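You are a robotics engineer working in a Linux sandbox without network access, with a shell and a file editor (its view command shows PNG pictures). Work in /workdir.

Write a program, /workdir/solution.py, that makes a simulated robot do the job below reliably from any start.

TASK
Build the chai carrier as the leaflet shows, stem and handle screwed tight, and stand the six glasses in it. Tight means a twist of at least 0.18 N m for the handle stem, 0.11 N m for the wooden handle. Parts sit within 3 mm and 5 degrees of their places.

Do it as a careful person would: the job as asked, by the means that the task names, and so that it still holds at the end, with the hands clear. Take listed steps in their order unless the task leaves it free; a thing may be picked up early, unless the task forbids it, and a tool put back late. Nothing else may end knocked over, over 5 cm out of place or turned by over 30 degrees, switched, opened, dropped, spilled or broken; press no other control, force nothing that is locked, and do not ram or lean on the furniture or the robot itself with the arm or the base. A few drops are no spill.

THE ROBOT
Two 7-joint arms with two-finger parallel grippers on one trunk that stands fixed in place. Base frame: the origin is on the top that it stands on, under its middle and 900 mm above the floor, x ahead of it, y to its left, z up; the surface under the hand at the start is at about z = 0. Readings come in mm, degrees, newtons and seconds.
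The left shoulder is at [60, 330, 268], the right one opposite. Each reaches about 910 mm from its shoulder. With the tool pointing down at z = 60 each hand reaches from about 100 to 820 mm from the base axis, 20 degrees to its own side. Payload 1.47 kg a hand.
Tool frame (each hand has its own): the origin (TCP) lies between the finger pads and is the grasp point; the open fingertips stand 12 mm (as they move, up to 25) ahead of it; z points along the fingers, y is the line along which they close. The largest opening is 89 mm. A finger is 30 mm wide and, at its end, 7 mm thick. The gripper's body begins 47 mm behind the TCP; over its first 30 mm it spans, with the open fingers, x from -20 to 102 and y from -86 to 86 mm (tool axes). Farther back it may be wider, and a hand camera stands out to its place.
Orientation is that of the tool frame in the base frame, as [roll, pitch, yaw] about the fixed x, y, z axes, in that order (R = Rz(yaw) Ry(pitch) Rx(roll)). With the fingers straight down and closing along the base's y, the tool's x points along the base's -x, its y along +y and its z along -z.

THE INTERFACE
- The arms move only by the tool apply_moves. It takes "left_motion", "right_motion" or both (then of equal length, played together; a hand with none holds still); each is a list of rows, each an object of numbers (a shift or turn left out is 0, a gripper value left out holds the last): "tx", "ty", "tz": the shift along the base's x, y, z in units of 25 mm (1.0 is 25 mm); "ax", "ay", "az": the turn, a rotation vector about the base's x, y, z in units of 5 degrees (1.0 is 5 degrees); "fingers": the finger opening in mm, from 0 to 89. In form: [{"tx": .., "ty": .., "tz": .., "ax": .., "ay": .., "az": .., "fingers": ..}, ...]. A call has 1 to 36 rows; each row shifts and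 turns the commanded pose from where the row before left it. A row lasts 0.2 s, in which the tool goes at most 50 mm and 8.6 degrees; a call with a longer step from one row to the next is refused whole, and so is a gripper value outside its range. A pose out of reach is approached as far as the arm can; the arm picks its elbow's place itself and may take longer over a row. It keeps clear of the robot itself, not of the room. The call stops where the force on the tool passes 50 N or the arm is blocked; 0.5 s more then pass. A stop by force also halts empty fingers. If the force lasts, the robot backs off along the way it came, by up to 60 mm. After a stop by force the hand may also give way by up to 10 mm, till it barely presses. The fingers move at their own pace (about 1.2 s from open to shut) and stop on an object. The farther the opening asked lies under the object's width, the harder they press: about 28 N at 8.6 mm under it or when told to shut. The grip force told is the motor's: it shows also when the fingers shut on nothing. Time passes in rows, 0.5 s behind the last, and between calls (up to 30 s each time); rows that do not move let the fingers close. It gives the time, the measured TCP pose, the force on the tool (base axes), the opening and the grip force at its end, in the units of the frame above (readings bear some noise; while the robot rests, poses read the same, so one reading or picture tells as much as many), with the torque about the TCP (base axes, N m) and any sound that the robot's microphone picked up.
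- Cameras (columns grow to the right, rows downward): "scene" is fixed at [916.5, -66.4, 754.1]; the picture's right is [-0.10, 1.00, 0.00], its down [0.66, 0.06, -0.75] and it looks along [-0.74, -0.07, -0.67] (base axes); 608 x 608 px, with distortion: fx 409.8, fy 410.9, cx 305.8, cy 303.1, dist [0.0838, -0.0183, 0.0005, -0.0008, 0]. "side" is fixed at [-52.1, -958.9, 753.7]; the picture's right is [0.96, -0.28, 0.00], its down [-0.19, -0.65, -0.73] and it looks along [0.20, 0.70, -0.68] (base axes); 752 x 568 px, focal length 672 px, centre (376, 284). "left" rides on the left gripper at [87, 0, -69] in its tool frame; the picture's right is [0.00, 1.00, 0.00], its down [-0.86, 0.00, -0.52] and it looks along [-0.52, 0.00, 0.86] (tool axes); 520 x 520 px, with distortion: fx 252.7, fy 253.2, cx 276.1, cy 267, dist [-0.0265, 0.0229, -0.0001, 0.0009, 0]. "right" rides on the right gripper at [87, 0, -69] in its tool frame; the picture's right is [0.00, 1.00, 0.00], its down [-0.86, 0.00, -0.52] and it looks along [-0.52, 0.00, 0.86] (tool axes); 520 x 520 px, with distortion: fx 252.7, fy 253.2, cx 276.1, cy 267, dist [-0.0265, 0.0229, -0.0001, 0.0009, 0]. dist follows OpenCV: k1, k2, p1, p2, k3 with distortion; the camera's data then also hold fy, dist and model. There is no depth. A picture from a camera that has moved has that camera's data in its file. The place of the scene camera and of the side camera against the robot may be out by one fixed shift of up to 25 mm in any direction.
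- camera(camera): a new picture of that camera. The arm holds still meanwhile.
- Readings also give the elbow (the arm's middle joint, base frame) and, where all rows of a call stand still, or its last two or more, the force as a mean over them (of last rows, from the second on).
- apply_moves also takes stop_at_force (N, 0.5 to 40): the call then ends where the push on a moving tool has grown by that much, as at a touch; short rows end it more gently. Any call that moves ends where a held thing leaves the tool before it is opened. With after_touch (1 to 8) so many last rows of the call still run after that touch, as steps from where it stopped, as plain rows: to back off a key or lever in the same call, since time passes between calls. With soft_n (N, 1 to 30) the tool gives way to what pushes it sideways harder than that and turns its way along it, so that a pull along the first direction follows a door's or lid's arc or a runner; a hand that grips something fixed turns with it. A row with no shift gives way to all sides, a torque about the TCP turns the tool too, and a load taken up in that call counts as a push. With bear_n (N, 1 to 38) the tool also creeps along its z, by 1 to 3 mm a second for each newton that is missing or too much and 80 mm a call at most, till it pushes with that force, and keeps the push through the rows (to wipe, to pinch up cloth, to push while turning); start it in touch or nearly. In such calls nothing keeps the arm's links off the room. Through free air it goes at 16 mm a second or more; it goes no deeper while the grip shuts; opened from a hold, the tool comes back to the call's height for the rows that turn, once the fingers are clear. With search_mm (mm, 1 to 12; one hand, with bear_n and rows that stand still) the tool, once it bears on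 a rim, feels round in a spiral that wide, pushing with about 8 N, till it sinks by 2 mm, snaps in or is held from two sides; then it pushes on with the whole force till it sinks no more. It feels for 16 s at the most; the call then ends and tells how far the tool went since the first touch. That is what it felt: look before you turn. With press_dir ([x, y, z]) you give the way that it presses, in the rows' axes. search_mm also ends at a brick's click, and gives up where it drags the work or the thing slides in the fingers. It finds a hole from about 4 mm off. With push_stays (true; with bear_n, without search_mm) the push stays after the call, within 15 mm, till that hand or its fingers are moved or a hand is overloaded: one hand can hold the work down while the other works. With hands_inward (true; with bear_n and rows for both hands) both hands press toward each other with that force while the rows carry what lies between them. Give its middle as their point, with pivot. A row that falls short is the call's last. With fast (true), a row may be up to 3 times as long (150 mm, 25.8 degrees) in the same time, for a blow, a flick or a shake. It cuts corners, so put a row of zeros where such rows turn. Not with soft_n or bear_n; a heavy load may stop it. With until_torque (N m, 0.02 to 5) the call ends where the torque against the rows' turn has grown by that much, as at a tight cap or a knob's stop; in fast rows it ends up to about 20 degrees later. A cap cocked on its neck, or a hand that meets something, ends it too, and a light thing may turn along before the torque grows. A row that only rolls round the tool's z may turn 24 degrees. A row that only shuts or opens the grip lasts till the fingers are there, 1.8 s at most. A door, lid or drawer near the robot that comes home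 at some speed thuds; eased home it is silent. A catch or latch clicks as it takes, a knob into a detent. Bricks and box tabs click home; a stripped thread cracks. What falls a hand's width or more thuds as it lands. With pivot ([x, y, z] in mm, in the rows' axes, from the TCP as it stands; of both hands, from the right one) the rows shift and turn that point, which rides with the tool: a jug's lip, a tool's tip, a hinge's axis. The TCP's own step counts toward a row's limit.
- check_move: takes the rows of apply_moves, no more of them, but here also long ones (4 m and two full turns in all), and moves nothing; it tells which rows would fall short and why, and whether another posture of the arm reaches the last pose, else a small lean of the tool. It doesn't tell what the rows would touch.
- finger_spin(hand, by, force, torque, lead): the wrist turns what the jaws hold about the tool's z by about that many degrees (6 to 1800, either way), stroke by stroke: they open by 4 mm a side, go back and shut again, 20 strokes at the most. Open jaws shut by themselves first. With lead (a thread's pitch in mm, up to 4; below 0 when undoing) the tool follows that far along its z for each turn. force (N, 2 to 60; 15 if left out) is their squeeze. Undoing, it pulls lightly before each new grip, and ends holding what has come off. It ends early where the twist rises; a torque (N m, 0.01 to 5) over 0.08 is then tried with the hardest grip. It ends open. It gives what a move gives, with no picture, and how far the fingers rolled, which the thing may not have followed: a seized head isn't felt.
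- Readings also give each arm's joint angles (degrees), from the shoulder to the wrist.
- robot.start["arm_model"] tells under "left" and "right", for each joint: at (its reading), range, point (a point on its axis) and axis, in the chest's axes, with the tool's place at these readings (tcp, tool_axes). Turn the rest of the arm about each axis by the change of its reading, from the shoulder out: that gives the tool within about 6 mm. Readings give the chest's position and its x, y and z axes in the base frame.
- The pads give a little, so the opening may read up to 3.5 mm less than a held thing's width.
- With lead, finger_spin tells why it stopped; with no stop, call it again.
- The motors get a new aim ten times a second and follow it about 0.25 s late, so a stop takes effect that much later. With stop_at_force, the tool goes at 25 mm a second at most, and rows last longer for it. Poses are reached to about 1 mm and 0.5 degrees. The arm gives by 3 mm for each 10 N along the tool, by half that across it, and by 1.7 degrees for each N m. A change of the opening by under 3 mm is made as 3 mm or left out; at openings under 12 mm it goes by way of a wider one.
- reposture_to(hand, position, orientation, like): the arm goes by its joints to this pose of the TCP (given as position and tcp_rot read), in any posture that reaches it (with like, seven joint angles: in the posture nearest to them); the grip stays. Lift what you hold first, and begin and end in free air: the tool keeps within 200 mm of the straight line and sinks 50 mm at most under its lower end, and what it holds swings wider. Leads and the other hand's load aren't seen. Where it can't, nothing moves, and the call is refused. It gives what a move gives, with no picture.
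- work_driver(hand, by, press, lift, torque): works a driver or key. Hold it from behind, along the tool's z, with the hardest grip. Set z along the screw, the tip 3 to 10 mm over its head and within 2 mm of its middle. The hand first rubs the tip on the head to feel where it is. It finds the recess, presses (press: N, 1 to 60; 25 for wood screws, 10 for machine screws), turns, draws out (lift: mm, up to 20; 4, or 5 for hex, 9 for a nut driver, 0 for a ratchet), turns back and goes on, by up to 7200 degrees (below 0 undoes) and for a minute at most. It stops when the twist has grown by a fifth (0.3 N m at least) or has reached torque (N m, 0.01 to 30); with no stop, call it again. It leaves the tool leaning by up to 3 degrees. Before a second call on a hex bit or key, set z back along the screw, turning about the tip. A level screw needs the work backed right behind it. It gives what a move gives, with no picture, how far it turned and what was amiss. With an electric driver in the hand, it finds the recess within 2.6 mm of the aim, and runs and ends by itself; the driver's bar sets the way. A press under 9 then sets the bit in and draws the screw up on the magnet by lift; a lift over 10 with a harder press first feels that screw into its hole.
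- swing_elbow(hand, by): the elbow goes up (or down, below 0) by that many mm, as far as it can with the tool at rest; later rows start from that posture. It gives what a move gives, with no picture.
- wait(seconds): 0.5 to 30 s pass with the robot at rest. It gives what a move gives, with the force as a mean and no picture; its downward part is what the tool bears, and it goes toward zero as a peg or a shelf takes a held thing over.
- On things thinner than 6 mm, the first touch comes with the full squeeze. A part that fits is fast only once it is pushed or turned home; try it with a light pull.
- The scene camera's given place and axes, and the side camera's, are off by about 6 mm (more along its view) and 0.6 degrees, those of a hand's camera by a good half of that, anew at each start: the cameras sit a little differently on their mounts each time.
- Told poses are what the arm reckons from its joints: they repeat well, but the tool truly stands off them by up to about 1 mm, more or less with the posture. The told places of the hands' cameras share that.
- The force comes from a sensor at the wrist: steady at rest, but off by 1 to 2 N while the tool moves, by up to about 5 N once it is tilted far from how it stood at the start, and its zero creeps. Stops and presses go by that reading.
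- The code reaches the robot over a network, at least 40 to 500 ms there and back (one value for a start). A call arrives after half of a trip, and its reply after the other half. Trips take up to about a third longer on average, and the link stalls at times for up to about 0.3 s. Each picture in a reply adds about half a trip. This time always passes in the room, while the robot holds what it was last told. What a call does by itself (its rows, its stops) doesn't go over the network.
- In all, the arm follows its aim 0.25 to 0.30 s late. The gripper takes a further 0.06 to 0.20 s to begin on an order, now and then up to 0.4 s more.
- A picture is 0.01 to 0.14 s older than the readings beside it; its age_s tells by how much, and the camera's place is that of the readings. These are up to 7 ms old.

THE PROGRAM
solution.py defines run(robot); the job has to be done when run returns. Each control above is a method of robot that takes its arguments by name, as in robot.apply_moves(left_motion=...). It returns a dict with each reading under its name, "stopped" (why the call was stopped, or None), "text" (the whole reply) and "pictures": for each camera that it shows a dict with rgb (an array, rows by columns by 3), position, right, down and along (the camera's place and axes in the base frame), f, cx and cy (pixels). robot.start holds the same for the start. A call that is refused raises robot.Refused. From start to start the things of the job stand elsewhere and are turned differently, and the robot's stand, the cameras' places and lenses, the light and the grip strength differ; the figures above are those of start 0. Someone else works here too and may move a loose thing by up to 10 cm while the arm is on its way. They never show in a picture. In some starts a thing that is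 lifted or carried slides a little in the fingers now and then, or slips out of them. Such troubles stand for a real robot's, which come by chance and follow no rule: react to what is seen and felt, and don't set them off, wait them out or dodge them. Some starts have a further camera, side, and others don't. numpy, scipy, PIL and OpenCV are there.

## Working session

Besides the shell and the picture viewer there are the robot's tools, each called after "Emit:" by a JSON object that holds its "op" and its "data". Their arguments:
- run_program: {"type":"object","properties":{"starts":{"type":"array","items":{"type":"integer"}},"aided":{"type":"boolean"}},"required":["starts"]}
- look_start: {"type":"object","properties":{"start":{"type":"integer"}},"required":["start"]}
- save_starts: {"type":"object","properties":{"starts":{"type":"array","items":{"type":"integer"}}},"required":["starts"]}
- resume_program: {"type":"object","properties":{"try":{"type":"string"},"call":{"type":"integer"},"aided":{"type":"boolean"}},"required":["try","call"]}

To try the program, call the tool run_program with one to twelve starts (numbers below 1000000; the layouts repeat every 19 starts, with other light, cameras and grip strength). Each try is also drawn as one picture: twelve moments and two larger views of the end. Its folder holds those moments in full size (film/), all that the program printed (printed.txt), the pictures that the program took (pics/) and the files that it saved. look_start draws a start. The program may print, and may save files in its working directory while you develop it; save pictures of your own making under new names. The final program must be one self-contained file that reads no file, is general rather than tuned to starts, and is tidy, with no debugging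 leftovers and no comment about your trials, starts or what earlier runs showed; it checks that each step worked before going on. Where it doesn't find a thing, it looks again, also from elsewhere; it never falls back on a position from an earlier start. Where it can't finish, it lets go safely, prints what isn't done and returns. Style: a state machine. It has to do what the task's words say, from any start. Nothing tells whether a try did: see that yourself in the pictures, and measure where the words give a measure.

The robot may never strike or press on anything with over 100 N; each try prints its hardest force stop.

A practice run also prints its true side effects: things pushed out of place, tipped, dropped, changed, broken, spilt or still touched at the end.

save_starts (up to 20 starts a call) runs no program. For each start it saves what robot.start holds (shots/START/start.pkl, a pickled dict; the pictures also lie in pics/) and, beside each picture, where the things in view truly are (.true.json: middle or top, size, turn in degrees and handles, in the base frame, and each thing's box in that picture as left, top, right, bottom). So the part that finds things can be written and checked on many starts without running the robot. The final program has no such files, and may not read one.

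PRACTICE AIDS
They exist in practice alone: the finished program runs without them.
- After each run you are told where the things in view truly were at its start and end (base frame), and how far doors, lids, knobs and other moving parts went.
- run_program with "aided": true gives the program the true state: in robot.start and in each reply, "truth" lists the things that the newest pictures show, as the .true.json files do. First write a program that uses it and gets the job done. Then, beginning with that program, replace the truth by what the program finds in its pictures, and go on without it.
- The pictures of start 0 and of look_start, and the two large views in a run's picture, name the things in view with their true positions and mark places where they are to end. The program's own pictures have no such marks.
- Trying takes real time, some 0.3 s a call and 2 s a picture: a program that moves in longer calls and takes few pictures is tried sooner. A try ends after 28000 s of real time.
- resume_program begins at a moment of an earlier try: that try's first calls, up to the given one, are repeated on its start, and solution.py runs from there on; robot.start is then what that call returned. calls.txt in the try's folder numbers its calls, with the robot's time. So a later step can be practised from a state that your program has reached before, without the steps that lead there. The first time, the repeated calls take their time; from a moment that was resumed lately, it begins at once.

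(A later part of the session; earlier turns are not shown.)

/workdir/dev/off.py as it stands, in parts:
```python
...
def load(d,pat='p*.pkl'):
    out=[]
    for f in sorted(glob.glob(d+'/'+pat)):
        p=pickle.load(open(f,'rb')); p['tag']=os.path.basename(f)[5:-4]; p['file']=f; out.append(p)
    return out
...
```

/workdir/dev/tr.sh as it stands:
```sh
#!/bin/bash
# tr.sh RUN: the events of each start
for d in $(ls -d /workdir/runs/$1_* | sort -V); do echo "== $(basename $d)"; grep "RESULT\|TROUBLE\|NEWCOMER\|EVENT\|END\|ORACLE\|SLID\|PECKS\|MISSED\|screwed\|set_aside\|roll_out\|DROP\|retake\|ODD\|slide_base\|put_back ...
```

Emit:
{"op": "run_program", "data": {"starts": [231,232,233,234,235,236,237,238,240,241], "aided": true}}

```text
start 231: the program ran to its end; ended at 576 s after 359 calls; force stops 0; side effects: none; picture: runs/042_start231/film.png
truly, at the start (base frame, mm): carrier base middle [274.0, 0.0, 39.0], turned -90.0 degrees; glass rack middle [257.0, -343.0, 23.0], turned -103.0 degrees; brass pillar middle [429.0, -180.0, 36.0], turned 90.0 degrees; brass pillar middle [429.0, -220.0, 36.0], turned 90.0 degrees; brass pillar middle [429.0, -260.0, 36.0], turned 90.0 degrees; brass pillar middle [429.0, -300.0, 36.0], turned 90.0 degrees; chai glass middle [109.0, 136.0, 43.0], turned 46.0 degrees; chai glass middle [359.0, 395.0, 43.0], turned 49.0 degrees; chai glass middle [93.0, 28.0, 43.0], turned 76.0 degrees; chai glass middle [375.0, 275.0, 43.0], turned 59.0 degrees; chai glass middle [413.0, 126.0, 43.0], turned -18.0 degrees; chai glass middle [231.0, 224.0, 43.0], turned 129.0 degrees; handle stem middle [115.0, -67.0, 13.0], turned -134.0 degrees; wooden handle middle [429.0, -352.0, 32.0], turned 0.0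 degrees; watering can middle [650.0, -220.0, 105.0], turned 160.0 degrees; parts board middle [429.0, -270.0, 12.0], turned -90.0 degrees
truly, at the end (base frame, mm): carrier base middle [274.0, 0.0, 39.0], turned -90.0 degrees; glass rack middle [274.0, 1.0, 59.0], turned -90.0 degrees; brass pillar middle [346.0, -117.0, 36.0], turned 153.0 degrees; brass pillar middle [202.0, -117.0, 36.0], turned 129.0 degrees; brass pillar middle [202.0, 118.0, 36.0], turned -39.0 degrees; brass pillar middle [346.0, 118.0, 36.0], turned -93.0 degrees; chai glass middle [109.0, 136.0, 43.0], turned 46.0 degrees; chai glass middle [359.0, 395.0, 43.0], turned 49.0 degrees; chai glass middle [93.0, 28.0, 43.0], turned 76.0 degrees; chai glass middle [375.0, 275.0, 43.0], turned 59.0 degrees; chai glass middle [413.0, 126.0, 43.0], turned -18.0 degrees; chai glass middle [231.0, 224.0, 43.0], turned 129.0 degrees; handle stem middle [124.0, -105.0, 45.0], turned -8.0 degrees; wooden handle middle [429.0, -352.0, 32.0], turned 0.0 degrees; leaflet middle [596.0, 152.0, 133.0], turned -85.0 degrees; parts board middle [429.0, -270.0, 12.0], turned -90.0 degrees
truly, parts that move: spray bottle trigger turns from 0 (shut) to 20 (open) degrees: -0 at the start, -0 to -0 on the way, -0 at the end
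troubles 2

start 232: the program ran to its end; ended at 465 s after 296 calls; force stops 0; side effects: none; picture: runs/042_start232/film.png
truly, at the start (base frame, mm): carrier base middle [200.0, -84.0, 39.0], turned 89.0 degrees; glass rack middle [246.0, -407.0, 23.0], turned -92.0 degrees; brass pillar middle [429.0, -280.0, 36.0], turned 90.0 degrees; brass pillar middle [429.0, -320.0, 36.0], turned 90.0 degrees; brass pillar middle [429.0, -360.0, 36.0], turned 90.0 degrees; brass pillar middle [429.0, -400.0, 36.0], turned 90.0 degrees; chai glass middle [150.0, 235.0, 43.0], turned -39.0 degrees; chai glass middle [194.0, 102.0, 43.0], turned 174.0 degrees; chai glass middle [289.0, 99.0, 43.0], turned -74.0 degrees; chai glass middle [408.0, -1.0, 43.0], turned 105.0 degrees; chai glass middle [422.0, 258.0, 43.0], turned 98.0 degrees; chai glass middle [248.0, 209.0, 43.0], turned 36.0 degrees; handle stem middle [393.0, -100.0, 13.0], turned 68.0 degrees; wooden handle middle [429.0, -452.0, 32.0], turned 0.0 degrees; watering can middle [650.0, -320.0, 105.0], turned 160.0 degrees; leaflet middle [604.0, 50.0, 133.0], turned -89.0 degrees
truly, at the end (base frame, mm): carrier base middle [200.0, -84.0, 39.0], turned 89.0 degrees; glass rack middle [200.0, -84.0, 59.0], turned 89.0 degrees; brass pillar middle [275.0, 33.0, 36.0], turned 36.0 degrees; brass pillar middle [270.0, -203.0, 36.0], turned -37.0 degrees; brass pillar middle [131.0, 36.0, 36.0], turned -172.0 degrees; brass pillar middle [126.0, -201.0, 36.0], turned -47.0 degrees; chai glass middle [150.0, 235.0, 43.0], turned -39.0 degrees; chai glass middle [194.0, 102.0, 43.0], turned 174.0 degrees; chai glass middle [289.0, 99.0, 43.0], turned -74.0 degrees; chai glass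 middle [408.0, -1.0, 43.0], turned 105.0 degrees; chai glass middle [422.0, 258.0, 43.0], turned 98.0 degrees; chai glass middle [248.0, 209.0, 43.0], turned 36.0 degrees; handle stem middle [380.0, -122.0, 45.0], turned 126.0 degrees; wooden handle middle [429.0, -451.0, 32.0], turned 0.0 degrees; leaflet middle [604.0, 50.0, 133.0], turned -89.0 degrees; plate rest middle [245.0, -406.0, 10.0], turned -92.0 degrees
truly, parts that move: spray bottle trigger turns from 0 (shut) to 20 (open) degrees: -0 at the start, -0 to -0 on the way, -0 at the end
troubles 2

start 233: the program ran to its end; ended at 483 s after 313 calls; force stops 0; side effects: none; picture: runs/042_start233/film.png
truly, at the start (base frame, mm): carrier base middle [221.0, -56.0, 39.0], turned -7.0 degrees; glass rack middle [244.0, -347.0, 23.0], turned -69.0 degrees; brass pillar middle [429.0, -180.0, 36.0], turned 90.0 degrees; brass pillar middle [429.0, -220.0, 36.0], turned 90.0 degrees; brass pillar middle [429.0, -260.0, 36.0], turned 90.0 degrees; brass pillar middle [429.0, -300.0, 36.0], turned 90.0 degrees; chai glass middle [190.0, 123.0, 43.0], turned -155.0 degrees; chai glass middle [234.0, 437.0, 43.0], turned 175.0 degrees; chai glass middle [83.0, 170.0, 43.0], turned 114.0 degrees; chai glass middle [356.0, 220.0, 43.0], turned -152.0 degrees; chai glass middle [395.0, 304.0, 43.0], turned 179.0 degrees; chai glass middle [288.0, 317.0, 43.0], turned 150.0 degrees; handle stem middle [242.0, 226.0, 13.0], turned -167.0 degrees; wooden handle middle [429.0, -352.0, 32.0], turned 0.0 degrees; leaflet middle [593.0, 149.0, 133.0], turned -97.0 degrees; flask cup middle [810.0, 350.0, 241.0], turned 90.0 degrees
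truly, at the end (base frame, mm): carrier base middle [220.0, -55.0, 39.0], turned -7.0 degrees; glass rack middle [220.0, -55.0, 59.0], turned -7.0 degrees; brass pillar middle [328.0, -140.0, 36.0], turned 135.0 degrees; brass pillar middle [346.0, 2.0, 36.0], turned 139.0 degrees; brass pillar middle [111.0, 31.0, 36.0], turned -8.0 degrees; brass pillar middle [94.0, -112.0, 36.0], turned 133.0 degrees; chai glass middle [190.0, 123.0, 43.0], turned -155.0 degrees; chai glass middle [234.0, 437.0, 43.0], turned 175.0 degrees; chai glass middle [83.0, 170.0, 43.0], turned 114.0 degrees; chai glass middle [356.0, 220.0, 43.0], turned -152.0 degrees; chai glass middle [395.0, 304.0, 43.0], turned 179.0 degrees; chai glass middle [288.0, 317.0, 43.0], turned 150.0 degrees; handle stem middle [304.0, 120.0, 45.0], turned -53.0 degrees; wooden handle middle [428.0, -351.0, 32.0], turned 0.0 degrees; parts board middle [428.0, -269.0, 12.0], turned -90.0 degrees; plate rest middle [244.0, -346.0, 10.0], turned -70.0 degrees
truly, parts that move: spray bottle trigger turns from 0 (shut) to 20 (open) degrees: -0 at the start, -0 to -0 on the way, -0 at the end
troubles 2

start 234: the program ran to its end; ended at 596 s after 310 calls; force stops 0; side effects: none; picture: runs/042_start234/film.png
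truly, at the start (base frame, mm): carrier base middle [264.0, -110.0, 39.0], turned -92.0 degrees; glass rack middle [239.0, -436.0, 23.0], turned -107.0 degrees; brass pillar middle [427.0, -281.0, 36.0], turned 89.0 degrees; brass pillar middle [426.0, -321.0, 36.0], turned 89.0 degrees; brass pillar middle [426.0, -361.0, 36.0], turned 89.0 degrees; brass pillar middle [425.0, -401.0, 36.0], turned 89.0 degrees; chai glass middle [131.0, 163.0, 43.0], turned -2.0 degrees; chai glass middle [308.0, 261.0, 43.0], turned 82.0 degrees; chai glass middle [416.0, 57.0, 43.0], turned -105.0 degrees; chai glass middle [334.0, 124.0, 43.0], turned 3.0 degrees; chai glass middle [121.0, 59.0, 43.0], turned -168.0 degrees; chai glass middle [416.0, 244.0, 43.0], turned 175.0 degrees; handle stem middle [423.0, 322.0, 13.0], turned 24.0 degrees; wooden handle middle [424.0, -453.0, 32.0], turned -1.0 degrees; leaflet middle [607.0, 44.0, 133.0], turned -89.0 degrees; watering can middle [650.0, -320.0, 105.0], turned 160.0 degrees
truly, at the end (base frame, mm): carrier base middle [264.0, -110.0, 39.0], turned -92.0 degrees; glass rack middle [263.0, -110.0, 59.0], turned 88.0 degrees; brass pillar middle [330.0, -230.0, 36.0], turned 112.0 degrees; brass pillar middle [340.0, 5.0, 36.0], turned -173.0 degrees; brass pillar middle [186.0, -224.0, 36.0], turned -54.0 degrees; brass pillar middle [196.0, 12.0, 36.0], turned -89.0 degrees; chai glass middle [131.0, 163.0, 43.0], turned -2.0 degrees; chai glass middle [308.0, 261.0, 43.0], turned 82.0 degrees; chai glass middle [416.0, 57.0, 43.0], turned -105.0 degrees; chai glass middle [334.0, 124.0, 43.0], turned 3.0 degrees; chai glass middle [121.0, 59.0, 43.0], turned -168.0 degrees; chai glass middle [416.0, 244.0, 43.0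], turned 175.0 degrees; handle stem middle [215.0, 106.0, 45.0], turned -38.0 degrees; wooden handle middle [424.0, -453.0, 32.0], turned 0.0 degrees; leaflet middle [607.0, 44.0, 133.0], turned -89.0 degrees; parts board middle [424.0, -371.0, 12.0], turned -90.0 degrees
truly, parts that move: spray bottle trigger turns from 0 (shut) to 20 (open) degrees: -0 at the start, -0 to -0 on the way, -0 at the end
troubles 2

start 235: the program ran to its end; ended at 478 s after 302 calls; force stops 0; side effects: none; picture: runs/042_start235/film.png
truly, at the start (base frame, mm): carrier base middle [304.0, -204.0, 39.0], turned -90.0 degrees; glass rack middle [253.0, -496.0, 23.0], turned -89.0 degrees; brass pillar middle [429.0, -380.0, 36.0], turned 90.0 degrees; brass pillar middle [429.0, -420.0, 36.0], turned 90.0 degrees; brass pillar middle [429.0, -460.0, 36.0], turned 90.0 degrees; brass pillar middle [429.0, -500.0, 36.0], turned 90.0 degrees; chai glass middle [376.0, 26.0, 43.0], turned 98.0 degrees; chai glass middle [116.0, -120.0, 43.0], turned -78.0 degrees; chai glass middle [126.0, -10.0, 43.0], turned 55.0 degrees; chai glass middle [249.0, 269.0, 43.0], turned 177.0 degrees; chai glass middle [332.0, 161.0, 43.0], turned -165.0 degrees; chai glass middle [257.0, 49.0, 43.0], turned 62.0 degrees; handle stem middle [21.0, -158.0, 13.0], turned 122.0 degrees; wooden handle middle [429.0, -552.0, 32.0], turned 0.0 degrees; leaflet middle [579.0, -73.0, 133.0], turned -82.0 degrees; watering can middle [650.0, -420.0, 105.0], turned 160.0 degrees
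truly, at the end (base frame, mm): carrier base middle [303.0, -205.0, 39.0], turned -90.0 degrees; glass rack middle [302.0, -205.0, 59.0], turned 90.0 degrees; brass pillar middle [374.0, -323.0, 36.0], turned -8.0 degrees; brass pillar middle [230.0, -322.0, 36.0], turned -3.0 degrees; brass pillar middle [375.0, -87.0, 36.0], turned -163.0 degrees; brass pillar middle [232.0, -86.0, 36.0], turned -130.0 degrees; chai glass middle [376.0, 26.0, 43.0], turned 98.0 degrees; chai glass middle [116.0, -120.0, 43.0], turned -78.0 degrees; chai glass middle [126.0, -10.0, 43.0], turned 55.0 degrees; chai glass middle [249.0, 269.0, 43.0], turned 177.0 degrees; chai glass middle [332.0, 161.0, 43.0], turned -165.0 degrees; chai glass middle [257.0, 49.0, 43.0], turned 62.0 degrees; handle stem middle [169.0, 120.0, 45.0], turned 8.0 degrees; wooden handle middle [428.0, -552.0, 32.0], turned 1.0 degrees; leaflet middle [579.0, -73.0, 133.0], turned -82.0 degrees; parts board middle [428.0, -470.0, 12.0], turned -89.0 degrees
truly, parts that move: spray bottle trigger turns from 0 (shut) to 20 (open) degrees: -0 at the start, -0 to -0 on the way, -0 at the end
troubles 2

start 236: the program ran to its end; ended at 620 s after 380 calls; force stops 0; side effects: none; picture: runs/042_start236/film.png
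truly, at the start (base frame, mm): carrier base middle [262.0, -197.0, 39.0], turned -91.0 degrees; glass rack middle [225.0, -536.0, 23.0], turned -110.0 degrees; brass pillar middle [429.0, -380.0, 36.0], turned 90.0 degrees; brass pillar middle [429.0, -420.0, 36.0], turned 90.0 degrees; brass pillar middle [429.0, -460.0, 36.0], turned 90.0 degrees; brass pillar middle [429.0, -500.0, 36.0], turned 90.0 degrees; chai glass middle [175.0, 13.0, 43.0], turned -138.0 degrees; chai glass middle [304.0, 78.0, 43.0], turned -4.0 degrees; chai glass middle [422.0, -223.0, 43.0], turned -162.0 degrees; chai glass middle [349.0, -11.0, 43.0], turned 175.0 degrees; chai glass middle [414.0, 116.0, 43.0], turned 106.0 degrees; chai glass middle [366.0, 257.0, 43.0], turned 54.0 degrees; handle stem middle [206.0, 193.0, 13.0], turned -179.0 degrees; wooden handle middle [429.0, -552.0, 32.0], turned 0.0 degrees; leaflet middle [594.0, -58.0, 133.0], turned -92.0 degrees; spray bottle trigger middle [767.0, -94.0, 225.0], turned to -0.0 degrees (shut 0.0, open 20.0)
truly, at the end (base frame, mm): carrier base middle [286.0, -196.0, 39.0], turned -91.0 degrees; glass rack middle [286.0, -196.0, 59.0], turned 89.0 degrees; brass pillar middle [213.0, -313.0, 36.0], turned 152.0 degrees; brass pillar middle [357.0, -315.0, 36.0], turned 164.0 degrees; brass pillar middle [359.0, -79.0, 36.0], turned -121.0 degrees; brass pillar middle [215.0, -77.0, 36.0], turned -71.0 degrees; chai glass middle [175.0, 13.0, 43.0], turned -138.0 degrees; chai glass middle [304.0, 78.0, 43.0], turned -4.0 degrees; chai glass middle [422.0, -223.0, 43.0], turned -162.0 degrees; chai glass middle [349.0, -11.0, 43.0], turned 175.0 degrees; chai glass middle [414.0, 116.0, 43.0], turned 106.0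 degrees; chai glass middle [366.0, 257.0, 43.0], turned 54.0 degrees; handle stem middle [258.0, 180.0, 45.0], turned 158.0 degrees; wooden handle middle [427.0, -551.0, 32.0], turned 1.0 degrees; leaflet middle [594.0, -58.0, 133.0], turned -92.0 degrees; parts board middle [425.0, -469.0, 12.0], turned -89.0 degrees
truly, parts that move: spray bottle trigger turns from 0 (shut) to 20 (open) degrees: -0 at the start, -0 to -0 on the way, -0 at the end
troubles 3

start 237: the program ran to its end; ended at 573 s after 352 calls; force stops 0; side effects: none; picture: runs/042_start237/film.png
truly, at the start (base frame, mm): carrier base middle [258.0, -251.0, 39.0], turned 179.0 degrees; glass rack middle [221.0, -543.0, 23.0], turned -100.0 degrees; brass pillar middle [429.0, -380.0, 36.0], turned 90.0 degrees; brass pillar middle [429.0, -420.0, 36.0], turned 90.0 degrees; brass pillar middle [429.0, -460.0, 36.0], turned 90.0 degrees; brass pillar middle [429.0, -500.0, 36.0], turned 90.0 degrees; chai glass middle [132.0, 160.0, 43.0], turned 144.0 degrees; chai glass middle [306.0, -88.0, 43.0], turned -178.0 degrees; chai glass middle [389.0, 22.0, 43.0], turned 69.0 degrees; chai glass middle [254.0, 70.0, 43.0], turned 167.0 degrees; chai glass middle [406.0, 234.0, 43.0], turned 172.0 degrees; chai glass middle [108.0, -1.0, 43.0], turned 133.0 degrees; handle stem middle [213.0, -114.0, 13.0], turned -14.0 degrees; wooden handle middle [429.0, -552.0, 32.0], turned 0.0 degrees; leaflet middle [578.0, -67.0, 133.0], turned -94.0 degrees; spray bottle trigger middle [767.0, -94.0, 225.0], turned to -0.0 degrees (shut 0.0, open 20.0)
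truly, at the end (base frame, mm): carrier base middle [294.0, -253.0, 39.0], turned -160.0 degrees; glass rack middle [295.0, -253.0, 59.0], turned 20.0 degrees; brass pillar middle [381.0, -145.0, 36.0], turned 106.0 degrees; brass pillar middle [430.0, -280.0, 36.0], turned 128.0 degrees; brass pillar middle [208.0, -360.0, 36.0], turned -18.0 degrees; brass pillar middle [159.0, -225.0, 36.0], turned -93.0 degrees; chai glass middle [132.0, 160.0, 43.0], turned 144.0 degrees; chai glass middle [306.0, -88.0, 43.0], turned -178.0 degrees; chai glass middle [389.0, 22.0, 43.0], turned 69.0 degrees; chai glass middle [254.0, 70.0, 43.0], turned 167.0 degrees; chai glass middle [406.0, 234.0, 43.0], turned 172.0 degrees; chai glass middle [108.0, -1.0, 43.0], turned 133.0 degrees; handle stem middle [274.0, 180.0, 45.0], turned 88.0 degrees; wooden handle middle [430.0, -552.0, 32.0], turned 0.0 degrees; parts board middle [430.0, -470.0, 12.0], turned -90.0 degrees; plate rest middle [221.0, -544.0, 10.0], turned -100.0 degrees
truly, parts that move: spray bottle trigger turns from 0 (shut) to 20 (open) degrees: -0 at the start, -0 to -0 on the way, -0 at the end
troubles 4

start 238: the program ran to its end; ended at 485 s after 303 calls; force stops 0; side effects: none; picture: runs/042_start238/film.png
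truly, at the start (base frame, mm): carrier base middle [245.0, -251.0, 39.0], turned -89.0 degrees; glass rack middle [153.0, -533.0, 23.0], turned -87.0 degrees; brass pillar middle [379.0, -430.0, 36.0], turned 90.0 degrees; brass pillar middle [379.0, -470.0, 36.0], turned 90.0 degrees; brass pillar middle [379.0, -510.0, 36.0], turned 90.0 degrees; brass pillar middle [379.0, -550.0, 36.0], turned 90.0 degrees; chai glass middle [232.0, 11.0, 43.0], turned -42.0 degrees; chai glass middle [317.0, 198.0, 43.0], turned 148.0 degrees; chai glass middle [335.0, -55.0, 43.0], turned 69.0 degrees; chai glass middle [327.0, 75.0, 43.0], turned 12.0 degrees; chai glass middle [16.0, -144.0, 43.0], turned 111.0 degrees; chai glass middle [108.0, 115.0, 43.0], turned -52.0 degrees; handle stem middle [174.0, 214.0, 13.0], turned -34.0 degrees; wooden handle middle [379.0, -602.0, 32.0], turned 0.0 degrees; leaflet middle [544.0, -36.0, 133.0], turned -87.0 degrees; watering can middle [600.0, -470.0, 105.0], turned 160.0 degrees
truly, at the end (base frame, mm): carrier base middle [304.0, -239.0, 39.0], turned -99.0 degrees; glass rack middle [305.0, -238.0, 59.0], turned 81.0 degrees; brass pillar middle [357.0, -366.0, 36.0], turned 104.0 degrees; brass pillar middle [251.0, -111.0, 36.0], turned 176.0 degrees; brass pillar middle [215.0, -344.0, 36.0], turned -1.0 degrees; brass pillar middle [394.0, -133.0, 36.0], turned 111.0 degrees; chai glass middle [232.0, 11.0, 43.0], turned -42.0 degrees; chai glass middle [317.0, 198.0, 43.0], turned 148.0 degrees; chai glass middle [335.0, -55.0, 43.0], turned 69.0 degrees; chai glass middle [327.0, 75.0, 43.0], turned 12.0 degrees; chai glass middle [16.0, -144.0, 43.0], turned 111.0 degrees; chai glass middle [108.0, 115.0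, 43.0], turned -52.0 degrees; handle stem middle [140.0, -58.0, 45.0], turned -30.0 degrees; wooden handle middle [379.0, -602.0, 32.0], turned 0.0 degrees; leaflet middle [544.0, -36.0, 133.0], turned -87.0 degrees; parts board middle [378.0, -520.0, 12.0], turned -90.0 degrees
truly, parts that move: spray bottle trigger turns from 0 (shut) to 20 (open) degrees: -0 at the start, -0 to -0 on the way, -0 at the end
troubles 2

start 240: the program ran to its end; ended at 822 s after 449 calls; force stops 0; side effects: none; picture: runs/042_start240/film.png
truly, at the start (base frame, mm): carrier base middle [274.0, -200.0, 39.0], turned -90.0 degrees; glass rack middle [268.0, -524.0, 23.0], turned -79.0 degrees; brass pillar middle [429.0, -380.0, 36.0], turned 90.0 degrees; brass pillar middle [429.0, -420.0, 36.0], turned 90.0 degrees; brass pillar middle [429.0, -460.0, 36.0], turned 90.0 degrees; brass pillar middle [429.0, -500.0, 36.0], turned 90.0 degrees; chai glass middle [313.0, 267.0, 43.0], turned -5.0 degrees; chai glass middle [80.0, -85.0, 43.0], turned -47.0 degrees; chai glass middle [224.0, 102.0, 43.0], turned -76.0 degrees; chai glass middle [422.0, -269.0, 43.0], turned 34.0 degrees; chai glass middle [355.0, 33.0, 43.0], turned -130.0 degrees; chai glass middle [141.0, 61.0, 43.0], turned -80.0 degrees; handle stem middle [148.0, -223.0, 13.0], turned -125.0 degrees; wooden handle middle [429.0, -552.0, 32.0], turned 0.0 degrees; leaflet middle [592.0, -50.0, 133.0], turned -89.0 degrees; parts board middle [429.0, -470.0, 12.0], turned -90.0 degrees
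truly, at the end (base frame, mm): carrier base middle [274.0, -200.0, 39.0], turned -90.0 degrees; glass rack middle [268.0, -524.0, 23.0], turned -79.0 degrees; brass pillar middle [490.0, -156.0, 7.0], turned -1.0 degrees; brass pillar middle [346.0, -317.0, 36.0], turned -25.0 degrees; brass pillar middle [346.0, -81.0, 36.0], turned -160.0 degrees; brass pillar middle [202.0, -81.0, 36.0], turned -89.0 degrees; chai glass middle [313.0, 267.0, 43.0], turned -5.0 degrees; chai glass middle [80.0, -85.0, 43.0], turned -47.0 degrees; chai glass middle [224.0, 102.0, 43.0], turned -76.0 degrees; chai glass middle [423.0, -270.0, 43.0], turned 33.0 degrees; chai glass middle [355.0, 33.0, 43.0], turned -130.0 degrees; chai glass middle [141.0, 61.0, 43.0], turned -80.0 degrees; handle stem middle [214.0, 1.0, 45.0], turned -83.0 degrees; wooden handle middle [429.0, -552.0, 32.0], turned 0.0 degrees; leaflet middle [608.0, -51.0, 133.0], turned -88.0 degrees; spray bottle trigger middle [767.0, -94.0, 225.0], turned to -0.0 degrees (shut 0.0, open 20.0)
truly, parts that move: spray bottle trigger turns from 0 (shut) to 20 (open) degrees: -0 at the start, -0 to -0 on the way, -0 at the end
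Not done: pillar (1), rack (1), stem (1), glass (6), handle (1), tightening the stem, tightening the handle
Last troubles: the pillar is not where it was; the pillar is not where it was; the pillar is not where it was
troubles 10

start 241: the program ran to its end; ended at 939 s after 489 calls; force stops 0; side effects: none; picture: runs/042_start241/film.png
truly, at the start (base frame, mm): carrier base middle [198.0, -91.0, 39.0], turned -65.0 degrees; glass rack middle [263.0, -414.0, 23.0], turned -97.0 degrees; brass pillar middle [429.0, -280.0, 36.0], turned 90.0 degrees; brass pillar middle [429.0, -320.0, 36.0], turned 90.0 degrees; brass pillar middle [429.0, -360.0, 36.0], turned 90.0 degrees; brass pillar middle [429.0, -400.0, 36.0], turned 90.0 degrees; chai glass middle [389.0, -177.0, 43.0], turned 142.0 degrees; chai glass middle [314.0, 132.0, 43.0], turned -155.0 degrees; chai glass middle [411.0, 124.0, 43.0], turned -156.0 degrees; chai glass middle [341.0, 226.0, 43.0], turned -139.0 degrees; chai glass middle [96.0, 208.0, 43.0], turned 163.0 degrees; chai glass middle [195.0, 206.0, 43.0], turned 127.0 degrees; handle stem middle [394.0, -51.0, 13.0], turned 120.0 degrees; wooden handle middle [429.0, -452.0, 32.0], turned 0.0 degrees; leaflet middle [610.0, 55.0, 133.0], turned -91.0 degrees; spray bottle trigger middle [767.0, 6.0, 225.0], turned to -0.0 degrees (shut 0.0, open 20.0)
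truly, at the end (base frame, mm): carrier base middle [209.0, -90.0, 39.0], turned -65.0 degrees; glass rack middle [263.0, -414.0, 23.0], turned -97.0 degrees; brass pillar middle [324.0, -167.0, 36.0], turned 18.0 degrees; brass pillar middle [319.0, -73.0, 7.0], turned 44.0 degrees; brass pillar middle [178.0, -29.0, 23.0], turned 102.0 degrees; brass pillar middle [429.0, -400.0, 36.0], turned 90.0 degrees; chai glass middle [389.0, -177.0, 43.0], turned 142.0 degrees; chai glass middle [314.0, 132.0, 43.0], turned -155.0 degrees; chai glass middle [411.0, 124.0, 43.0], turned -156.0 degrees; chai glass middle [341.0, 226.0, 43.0], turned -139.0 degrees; chai glass middle [96.0, 208.0, 43.0], turned 163.0 degrees; chai glass middle [195.0, 206.0, 43.0], turned 127.0 degrees; handle stem middle [380.0, -30.0, 45.0], turned 150.0 degrees; wooden handle middle [429.0, -452.0, 32.0], turned 0.0 degrees; leaflet middle [610.0, 55.0, 133.0], turned -91.0 degrees
truly, parts that move: spray bottle trigger turns from 0 (shut) to 20 (open) degrees: -0 at the start, -0 to -0 on the way, -0 at the end
Not done: pillar (3), rack (1), stem (1), glass (6), handle (1), tightening the stem, tightening the handle
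Last troubles: stopped (right hand): the held thing left the tool; the commanded pose is now the measured one; stopped in row 4 (right hand): the held thing left the tool; the commanded pose is now the measured one; injected drop
troubles 10
```

```bash
cd /workdir && for s in 236 237 240 241; do dev/tr.sh 042 130 | sed -n "/start$s/,/refusals/p"; done
```

```text
== 042_start236
  63.4 slide_base [ 284.5 -194.9    0. ]
  97.1 set_aside stem[206. 193.  13.]
 111.8 TROUBLE in grasp : the fingers have no proper grip on the stem
 153.2 set_aside stem[220. 113.  13.]
 201.6 set_aside stem[110. -90.  13.]
 258.7 DROP pillar over [ 294.6 -257.7   37. ]
 261.6 TROUBLE in fit_part : injected drop
 378.8   PECKS [ 0.6 -1. ]
 445.0 DROP pillar over [ 242.7 -105.    37.7]
 447.9 TROUBLE in fit_part : injected drop
 489.6   parts False base[ 286. -195.   39.] pillar[ 357. -314.   36.]* pillar[ 213. -312.   36.]* pillar[359. -78.  36.]* rack[ 2
 489.6   ODD pillar [213.0, -313.0, 36.0] yaw 152.0 tilt 180 miss 1 pic 48
 489.6   ODD pillar [235.0, -99.0, 46.0] yaw -70.0 tilt 0 miss 126 pic 48
 533.4   ODD pillar [213.0, -313.0, 36.0] yaw 152.0 tilt 180 miss 1 pic 54
 612.3   PECKS [ 1.4 -1.1]
 619.5 END troubles 3 real 741 cpu 48
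   refusals: 0
== 042_start237
  62.4 slide_base [ 295.  -251.7    0. ]
  98.1 set_aside stem[ 214. -113.   13.]
 192.2 DROP pillar over [ 387.4 -264.4   36.6]
 195.1 TROUBLE in fit_part : injected drop
 263.2 DROP pillar over [ 369.6 -257.9   25.4]
 266.2 TROUBLE in fit_part : injected drop
 323.7   EVENT apply_moves stopped in row 4 (right hand): the held thing left the tool; the commanded pose is now the measured one
 323.7 TROUBLE in fit_part : stopped in row 4 (right hand): the held thing left the tool; the commanded pose is now the measured o
 365.2   ODD pillar [301.0, -286.0, 46.0] yaw 77.0 tilt 180 miss 1 pic 40
 396.2   PECKS [-0.6  0.2]
 446.2   EVENT apply_moves stopped in row 4 (right hand): the held thing left the tool; the commanded pose is now the measured one
 446.2 TROUBLE in fit_part : stopped in row 4 (right hand): the held thing left the tool; the commanded pose is now the measured o
 485.0   ODD pillar [430.0, -280.0, 36.0] yaw 128.0 tilt 180 miss 1 pic 53
 523.8   PECKS [-1.7  0.6]
 573.2 END troubles 4 real 691 cpu 43
   refusals: 0
== 042_start240
  57.0 set_aside stem[ 148. -224.   13.]
  90.5 set_aside stem[410. -90.  13.]
 160.6 DROP pillar over [ 307.5 -233.9   33.6]
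 163.8 TROUBLE in fit_part : injected drop
 241.4 DROP pillar over [ 314.5 -142.8   26.8]
 244.3 TROUBLE in fit_part : injected drop
 379.1   PECKS [-0.2 -0.6]
 402.2 TROUBLE in grasp : the hand is stopped on its way down to the pillar
 475.7 TROUBLE in grasp : the hand is stopped on its way down to the pillar
 540.3 TROUBLE in grasp : the pillar is not where it was
 592.9 TROUBLE in grasp : the pillar is not where it was
 655.2 TROUBLE in grasp : the hand is stopped on its way down to the pillar
 720.1 TROUBLE in grasp : the pillar is not where it was
 772.2 TROUBLE in grasp : the pillar is not where it was
 822.2 TROUBLE in grasp : the pillar is not where it was
 822.2 END troubles 10 real 901 cpu 76
   refusals: 0
== 042_start241
  73.0 slide_base [209.8 -91.6   0. ]
 111.6 set_aside stem[394. -51.  13.]
 226.8 DROP pillar over [226.5 -25.6  24.8]
 229.9 TROUBLE in fit_part : injected drop
 304.3 TROUBLE in fit_part : the carrier is not where it was
 304.3 put_back right
 408.1 TROUBLE in fit_part : the carrier is not where it was
 408.1 put_back left
 507.1 TROUBLE in fit_part : the carrier is not where it was
 507.1 put_back left
 604.6 TROUBLE in fit_part : the carrier is not where it was
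 604.6 put_back left
 705.0 TROUBLE in fit_part : the carrier is not where it was
 705.0 put_back left
 790.0 TROUBLE in fit_part : the carrier is not where it was
 790.0 put_back right
 793.7   EVENT reposture_to stopped (right hand): the held thing left the tool; the commanded pose is now the measured one ['heard
 793.7 TROUBLE in put_back : stopped (right hand): the held thing left the tool; the commanded pose is now the measured one
 858.8   EVENT apply_moves stopped in row 4 (right hand): the held thing left the tool; the commanded pose is now the measured one
 858.8 TROUBLE in fit_part : stopped in row 4 (right hand): the held thing left the tool; the commanded pose is now the measured o
 933.6 DROP pillar over [205.6 -27.8  44.4]
 936.7 TROUBLE in fit_part : injected drop
 938.6 END troubles 10 real 1048 cpu 74
   refusals: 0
```

```bash
cd /workdir && sed -n '/^ 27[0-9]\./,/^ 41[0-9]\./p' runs/042_start241/log.txt | cut -c1-210 | head -40; echo; sed -n '/^ 38[0-9]\./,/^ 55[0-9]\./p' runs/042_start240/log.txt | cut -c1-230 | head -40
```

```text
 279.3   follow base[209. -89.  39.] moved [-0.2 -0.7] true-est [ 0.  -0.6 -0. ] yaw -65.0 est 114.6 tilt 0 score 0.64 seen 1.00
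 279.3   parts True base[209. -89.  39.] pillar[ 324. -167.   36.]* rack[ 263. -415.   23.] handle[ 429. -453.   32.] stem[380. -30.  45.] pillar[ 429. -401.   36.] pillar[ 429. -361.   36.] pillar[254. -27.  2
 279.3 fit_part
 279.3 grasp pillar[254. -27.  23.] plan(85,right,g8)
 289.4   picture 26 grasp
 289.4   follow pillar[254. -27.  23.] moved [ 1.5 -1.3] true-est [-0.7  0.2 -0. ] yaw 98.0 est -170.6 tilt 90 score 0.59 seen 1.00
 296.3   grasped w 13.6 hold [-22.7   0.   41.9] F [ 0.4 -0.6  0.5] q [ 51.4  -2.9  12.2 158.3 -76.6  24.1 -54.2]
 304.3   picture 27 carry
 304.3   follow base[209. -89.  39.] LOST score 0.78 seen 0.09
 304.3 TROUBLE in fit_part : the carrier is not where it was
 304.3 recover
 304.3 put_back right
 309.8   picture 28 carry
 316.9   lowered 1.3  [ 0.2 -0. ] F [ 0.4 -0.8 -0.3]
 324.1 survey
 349.1   follow base[209. -89.  39.] moved [0.2 0.7] true-est [-0.1 -1.4 -0. ] yaw -65.0 est 114.6 tilt 0 score 0.60 seen 1.00
 370.9   follow base[209. -89.  39.] moved [-0.1 -0.7] true-est [-0.  -0.7 -0. ] yaw -65.0 est 114.6 tilt 0 score 0.64 seen 1.00
 370.9   parts True base[209. -89.  39.] pillar[ 324. -167.   36.]* rack[ 263. -415.   23.] handle[ 429. -452.   32.] stem[380. -29.  45.] pillar[ 429. -401.   36.] pillar[ 429. -361.   36.] pillar[255. -28.  2
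 370.9 fit_part
 370.9 grasp pillar[255. -28.  23.] plan(83,left,g8)
 393.4   picture 35 grasp
 393.4   follow pillar[255. -28.  23.] moved [2.5 0.6] true-est [-1.2 -1.1 -0. ] yaw 100.0 est -169.8 tilt 90 score 0.58 seen 1.00
 400.3   grasped w 13.9 hold [-21.7   0.   41.4] F [-0.3  0.1  0.7] q [ 71.7   8.9   1.1 142.5 -54.2  37.9 -50.4]
 408.1   picture 36 carry
 408.1   follow base[209. -89.  39.] LOST score 0.59 seen 0.04
 408.1 TROUBLE in fit_part : the carrier is not where it was
 408.1 recover
 408.1 put_back left
 413.7   picture 37 carry

 383.9   picture 40 confirm
 383.9   follow base[ 275. -199.   39.] moved [0.1 0.3] true-est [-0.8 -0.9  0. ] yaw -90.0 est 90.1 tilt 0 score 0.73 seen 0.96
 383.9   shows pillar[203. -81.  36.] True score 0.38 [0.6 1.  0. ] true-est [-0.7  0.2  0. ] yaw -89.0 est -134.9 tilt 0
 383.9 fit_part
 383.9 grasp pillar[ 489. -154.    7.] plan(81,right,g0)
 390.5   picture 41 grasp
 390.5   follow pillar[ 489. -154.    7.] moved [ 0.7 -3.6] true-est [-0.3  1.2  0. ] yaw -1.0 est -90.7 tilt 90 score 0.36 seen 1.00
 402.2 TROUBLE in grasp : the hand is stopped on its way down to the pillar
 402.2 recover
 414.1 survey
 432.5   follow base[ 275. -199.   39.] moved [-0.9 -1.8] true-est [ 0.1  0.9 -0. ] yaw -90.0 est 90.0 tilt 0 score 0.67 seen 1.00
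 449.8   follow base[ 274. -201.   39.] moved [0.5 1.3] true-est [-0.4 -0.5 -0. ] yaw -90.0 est 90.0 tilt 0 score 0.68 seen 1.00
 449.8   parts True base[ 274. -200.   39.] pillar[ 347. -317.   36.]* pillar[202. -82.  36.]* pillar[346. -81.  36.]* rack[ 269. -523.   23.] handle[ 430. -552.   32.] stem[214.   1.  45.] pillar[ 490. -158.    7.]_ glass[ 424. -
 449.8 fit_part
 449.8 grasp pillar[ 490. -158.    7.] plan(90,right,g0)
 463.9   picture 48 grasp
 463.9   follow pillar[ 490. -158.    7.] moved [ 1.3 -1.4] true-est [-1.2  3.4  0. ] yaw -1.0 est -91.3 tilt 90 score 0.43 seen 1.00
 475.7 TROUBLE in grasp : the hand is stopped on its way down to the pillar
 475.7 recover
 487.9 survey
 509.3   follow base[ 274. -200.   39.] moved [-0.8 -1.1] true-est [ 0.4  0.6 -0. ] yaw -90.0 est 90.0 tilt 0 score 0.67 seen 1.00
 527.2   follow base[ 274. -201.   39.] moved [0.7 1.2] true-est [-0.4 -0.6 -0. ] yaw -90.0 est 90.0 tilt 0 score 0.68 seen 1.00
 527.2   parts True base[ 274. -199.   39.] pillar[ 346. -317.   36.]* pillar[202. -81.  36.]* pillar[346. -81.  36.]* rack[ 269. -523.   23.] handle[ 430. -552.   32.] stem[214.   1.  45.] pillar[ 490. -159.    7.]_ glass[ 424. -
 527.2 fit_part
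 527.2 grasp pillar[ 490. -159.    7.] plan(92,right,g0)
 540.3   picture 55 grasp
 540.3   follow pillar[ 490. -159.    7.] LOST score 0.31 seen 1.00
 540.3 TROUBLE in grasp : the pillar is not where it was
 540.3 recover
 540.3 survey
 560.5   follow base[ 274. -199.   39.] moved [-0.8 -1.1] true-est [ 0.5  0.4 -0. ] yaw -90.0 est 90.0 tilt 0 score 0.67 seen 1.00
 580.1   follow base[ 274. -200.   39.] moved [0.7 1.2] true-est [-0.2 -0.8 -0. ] yaw -90.0 est 90.0 tilt 0 score 0.68 seen 1.00
 580.1   parts True base[ 274. -199.   39.] pillar[ 346. -317.   36.]* pillar[202. -81.  36.]* pillar[346. -81.  36.]* rack[ 268. -523.   23.] handle[ 430. -551.   32.] stem[214.   1.  45.] pillar[ 490. -159.    7.]_ glass[ 423. -
 580.1 fit_part
 580.1 grasp pillar[ 490. -159.    7.] plan(95,right,g0)
 592.9   picture 62 grasp
 592.9   follow pillar[ 490. -159.    7.] LOST score 0.25 seen 1.00
 592.9 TROUBLE in grasp : the pillar is not where it was
 592.9 recover
 592.9 survey
```

```bash
cd /workdir && cat dev/sheet.py | head -20; grep -n "^ 39[0-9]\.\|^ 40[0-3]\." runs/042_start240/moves.txt | cut -c1-260 | head; python - <<'EOF'
import pickle,glob,numpy as np,cv2
fs=[glob.glob('/workdir/runs/042_start241/p027*.pkl')[0]]+[glob.glob('/workdir/runs/042_start240/p0%d*.pkl'%i)[0] for i in (41,48,55)]
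ims=[pickle.load(open(f,'rb'))['rgb'] for f in fs]
cv2.imwrite('/tmp/m.png',np.vstack([np.hstack(ims[:2]),np.hstack(ims[2:])])[...,::-1])
EOF
```

```text
# sheet.py RUN lo hi [size]: the program's pictures with numbers lo..hi
import sys,glob,os
from PIL import Image,ImageDraw
run,lo,hi=sys.argv[1],int(sys.argv[2]),int(sys.argv[3]); s=int(sys.argv[4]) if len(sys.argv)>4 else 400
fs=sorted([f for f in glob.glob(f'runs/{run}/pics/*.png') if lo<=int(os.path.basename(f).split('_')[0])<=hi],key=lambda f:int(os.path.basename(f).split('_')[0]))
n=min(len(fs),1600//s); im=Image.new('RGB',(s*n,s*((len(fs)+n-1)//n)))
for i,f in enumerate(fs):
    p=Image.open(f).convert('RGB').resize((s,s)); ImageDraw.Draw(p).text((4,4),os.path.basename(f),fill='yellow'); im.paste(p,(i%n*s,i//n*s))
im.save('/tmp/sheet.png'); print([os.path.basename(f) for f in fs])
171: 390.5 reposture_to right 0 {} [ 489.5 -126.2  339.9] w 27.6 F [-1.7  0.9  0.2] T [-0.07, -0.12, 0.21] q [ 48.2  29.2  -2.1  72.6 -43.1 120.5 128.1]  
172: 402.2 apply_moves right 10 {'stop_at_force': 5} [ 490.3 -129.4   83.7] w 27.6 F [-2.4  0.8  1. ] T [0.03, -0.19, 0.3] q [ 45.8  44.9  -2.1  87.9 -36.9  95.7 147.8] stopped in row 10 (right hand): the force on the tool changed by as mu 
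```

View /tmp/m.png

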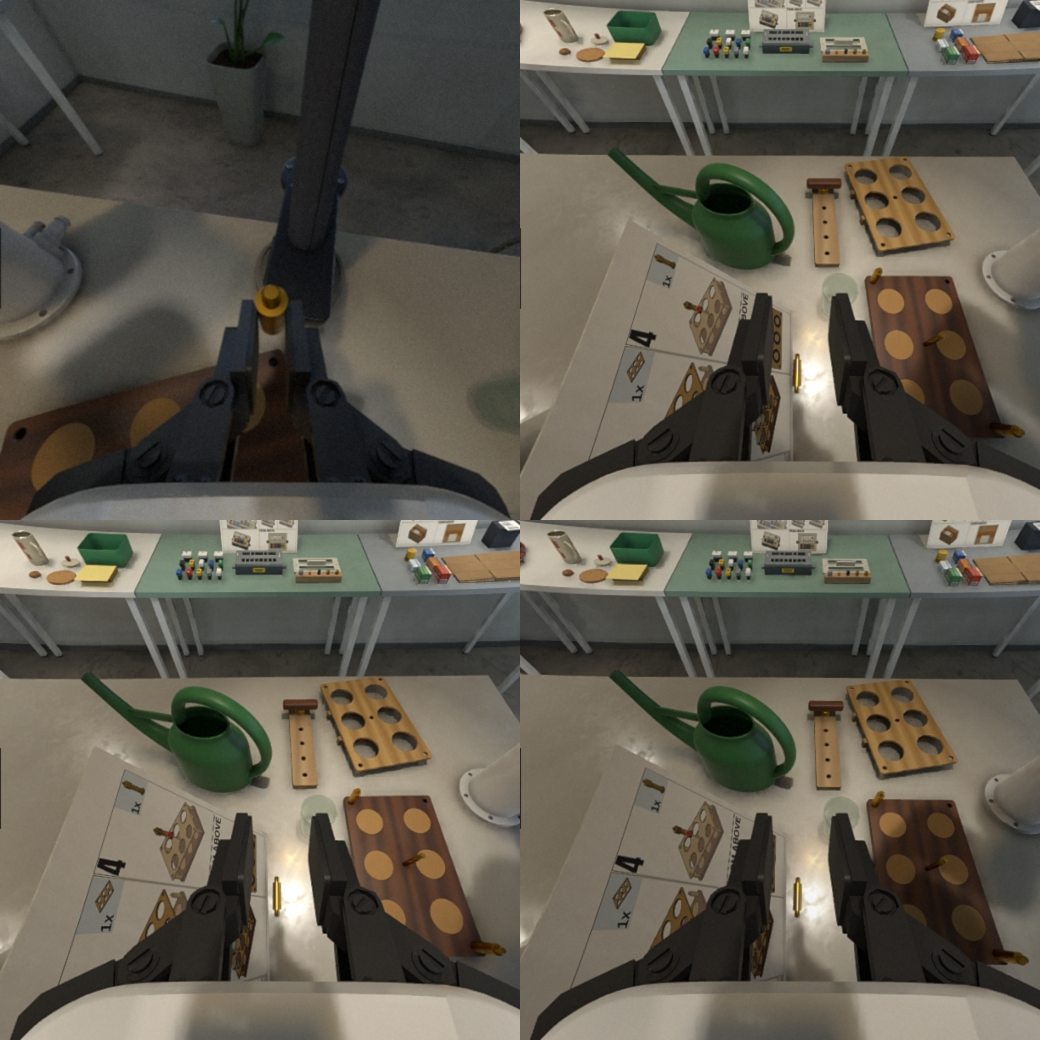

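```bash
cd /workdir && for d in runs/042_*; do grep -A4 "grasp pillar.*g[0-9]" $d/log.txt | grep "grasp pillar\|grasped\|EVENT\|follow" | awk -v d=${d: -3} '/grasp pillar/{p=$0} /follow/{f=$0} /grasped/{ if (p !~ / 36\.\]/) print d, substr(p,1,70), substr($0,8,50)} /EVENT/{print "      ", substr($0,1,70)}'; done | cut -c1-170
```

```text
231  339.4 grasp pillar[258.  96.  46.] plan(19,left,g0)   grasped w 14.0 hold [-0.2  0.  48.9] F [-0.1  0.
231  408.7 grasp pillar[335.  81.  23.] plan(51,right,g0)   grasped w 14.0 hold [10.2  0.  60.4] F [-0.1  0.
232  194.8 grasp pillar[221. -29.  46.] plan(20,left,g0)   grasped w 14.0 hold [ 0.3  0.  48.5] F [0.2 0.  
232  316.5 grasp pillar[196. -26.  23.] plan(49,right,g0)   grasped w 14.0 hold [16.6  0.  50.3] F [-0.1 -0.
233  295.1 grasp pillar[111. -51.  23.] plan(54,left,g0)   grasped w 14.1 hold [10.9  0.  60.4] F [-0.3  0.
233  373.7 grasp pillar[135. -56.  23.] plan(86,left,g15)   grasped w 13.7 hold [-28.4   0.   31.7] F [ 0.4 
234  350.7 grasp pillar[280. -21.  23.] plan(51,right,g0)   grasped w 14.1 hold [16.7  0.  50.8] F [ 0.1 -0.
234  484.5 grasp pillar[240. -39.  23.] plan(63,right,g0)   grasped w 13.7 hold [16.4  0.  50. ] F [ 0.2 -0.
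235  238.5 grasp pillar[ 311. -155.   23.] plan(47,right,g0)   grasped w 13.6 hold [10.4  0.  60.8] F [ 0.   0.
235  382.3 grasp pillar[ 267. -164.   23.] plan(63,left,g0)   grasped w 13.9 hold [16.2  0.  50.4] F [-0.3  0.
236  306.5 grasp pillar[ 271. -242.   23.] plan(49,right,g0)   grasped w 13.9 hold [16.4  0.  50.5] F [-1.5  1.
236  533.4 grasp pillar[234. -97.  46.] plan(20,right,g0)   grasped w 13.6 hold [ 0.1  0.  48.5] F [ 0.3 -0.
237  235.9 grasp pillar[ 364. -289.   23.] plan(71,right,g8)   grasped w 14.0 hold [-22.4   0.   41.7] F [ 0.1 
237  306.3 grasp pillar[ 301. -284.   23.] plan(43,right,g0)   grasped w 14.0 hold [16.5  0.  50.6] F [ 0.1 -0.
        323.7   EVENT apply_moves stopped in row 4 (right hand): the held thi
237  365.2 grasp pillar[ 301. -287.   46.] plan(32,right,g0)   grasped w 13.6 hold [-0.   0.  48.9] F [-0.2 -0.
        446.2   EVENT apply_moves stopped in row 4 (right hand): the held thi
238  272.8 grasp pillar[ 344. -152.   23.] plan(91,right,g15)   grasped w 13.7 hold [-28.7   0.   32.3] F [0.4 0
238  359.9 grasp pillar[ 344. -151.   23.] plan(91,right,g15)   grasped w 14.1 hold [-28.8   0.   31.6] F [1.  0
240  203.2 grasp pillar[ 276. -247.   23.] plan(62,left,g0)   grasped w 13.6 hold [11.4  0.  60.5] F [-0.8  1.
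241  279.3 grasp pillar[254. -27.  23.] plan(85,right,g8)   grasped w 13.6 hold [-22.7   0.   41.9] F [ 0.4 
241  370.9 grasp pillar[255. -28.  23.] plan(83,left,g8)   grasped w 13.9 hold [-21.7   0.   41.4] F [-0.3 
241  469.1 grasp pillar[254. -28.  23.] plan(82,left,g8)   grasped w 13.9 hold [-22.5   0.   41.3] F [0.2 0
241  567.4 grasp pillar[255. -27.  23.] plan(76,left,g8)   grasped w 13.9 hold [-23.    0.   41.4] F [-0.2 
241  666.1 grasp pillar[254. -27.  23.] plan(82,left,g8)   grasped w 13.9 hold [-22.8   0.   41.9] F [ 0.1 
241  765.4 grasp pillar[254. -25.  23.] plan(75,right,g8)   grasped w 13.6 hold [-22.6   0.   41.7] F [ 0.5 
241  838.3 grasp pillar[272. -26.  23.] plan(44,right,g0)   grasped w 13.9 hold [17.   0.  50.4] F [-0.3  1.
        858.8   EVENT apply_moves stopped in row 4 (right hand): the held thi
```

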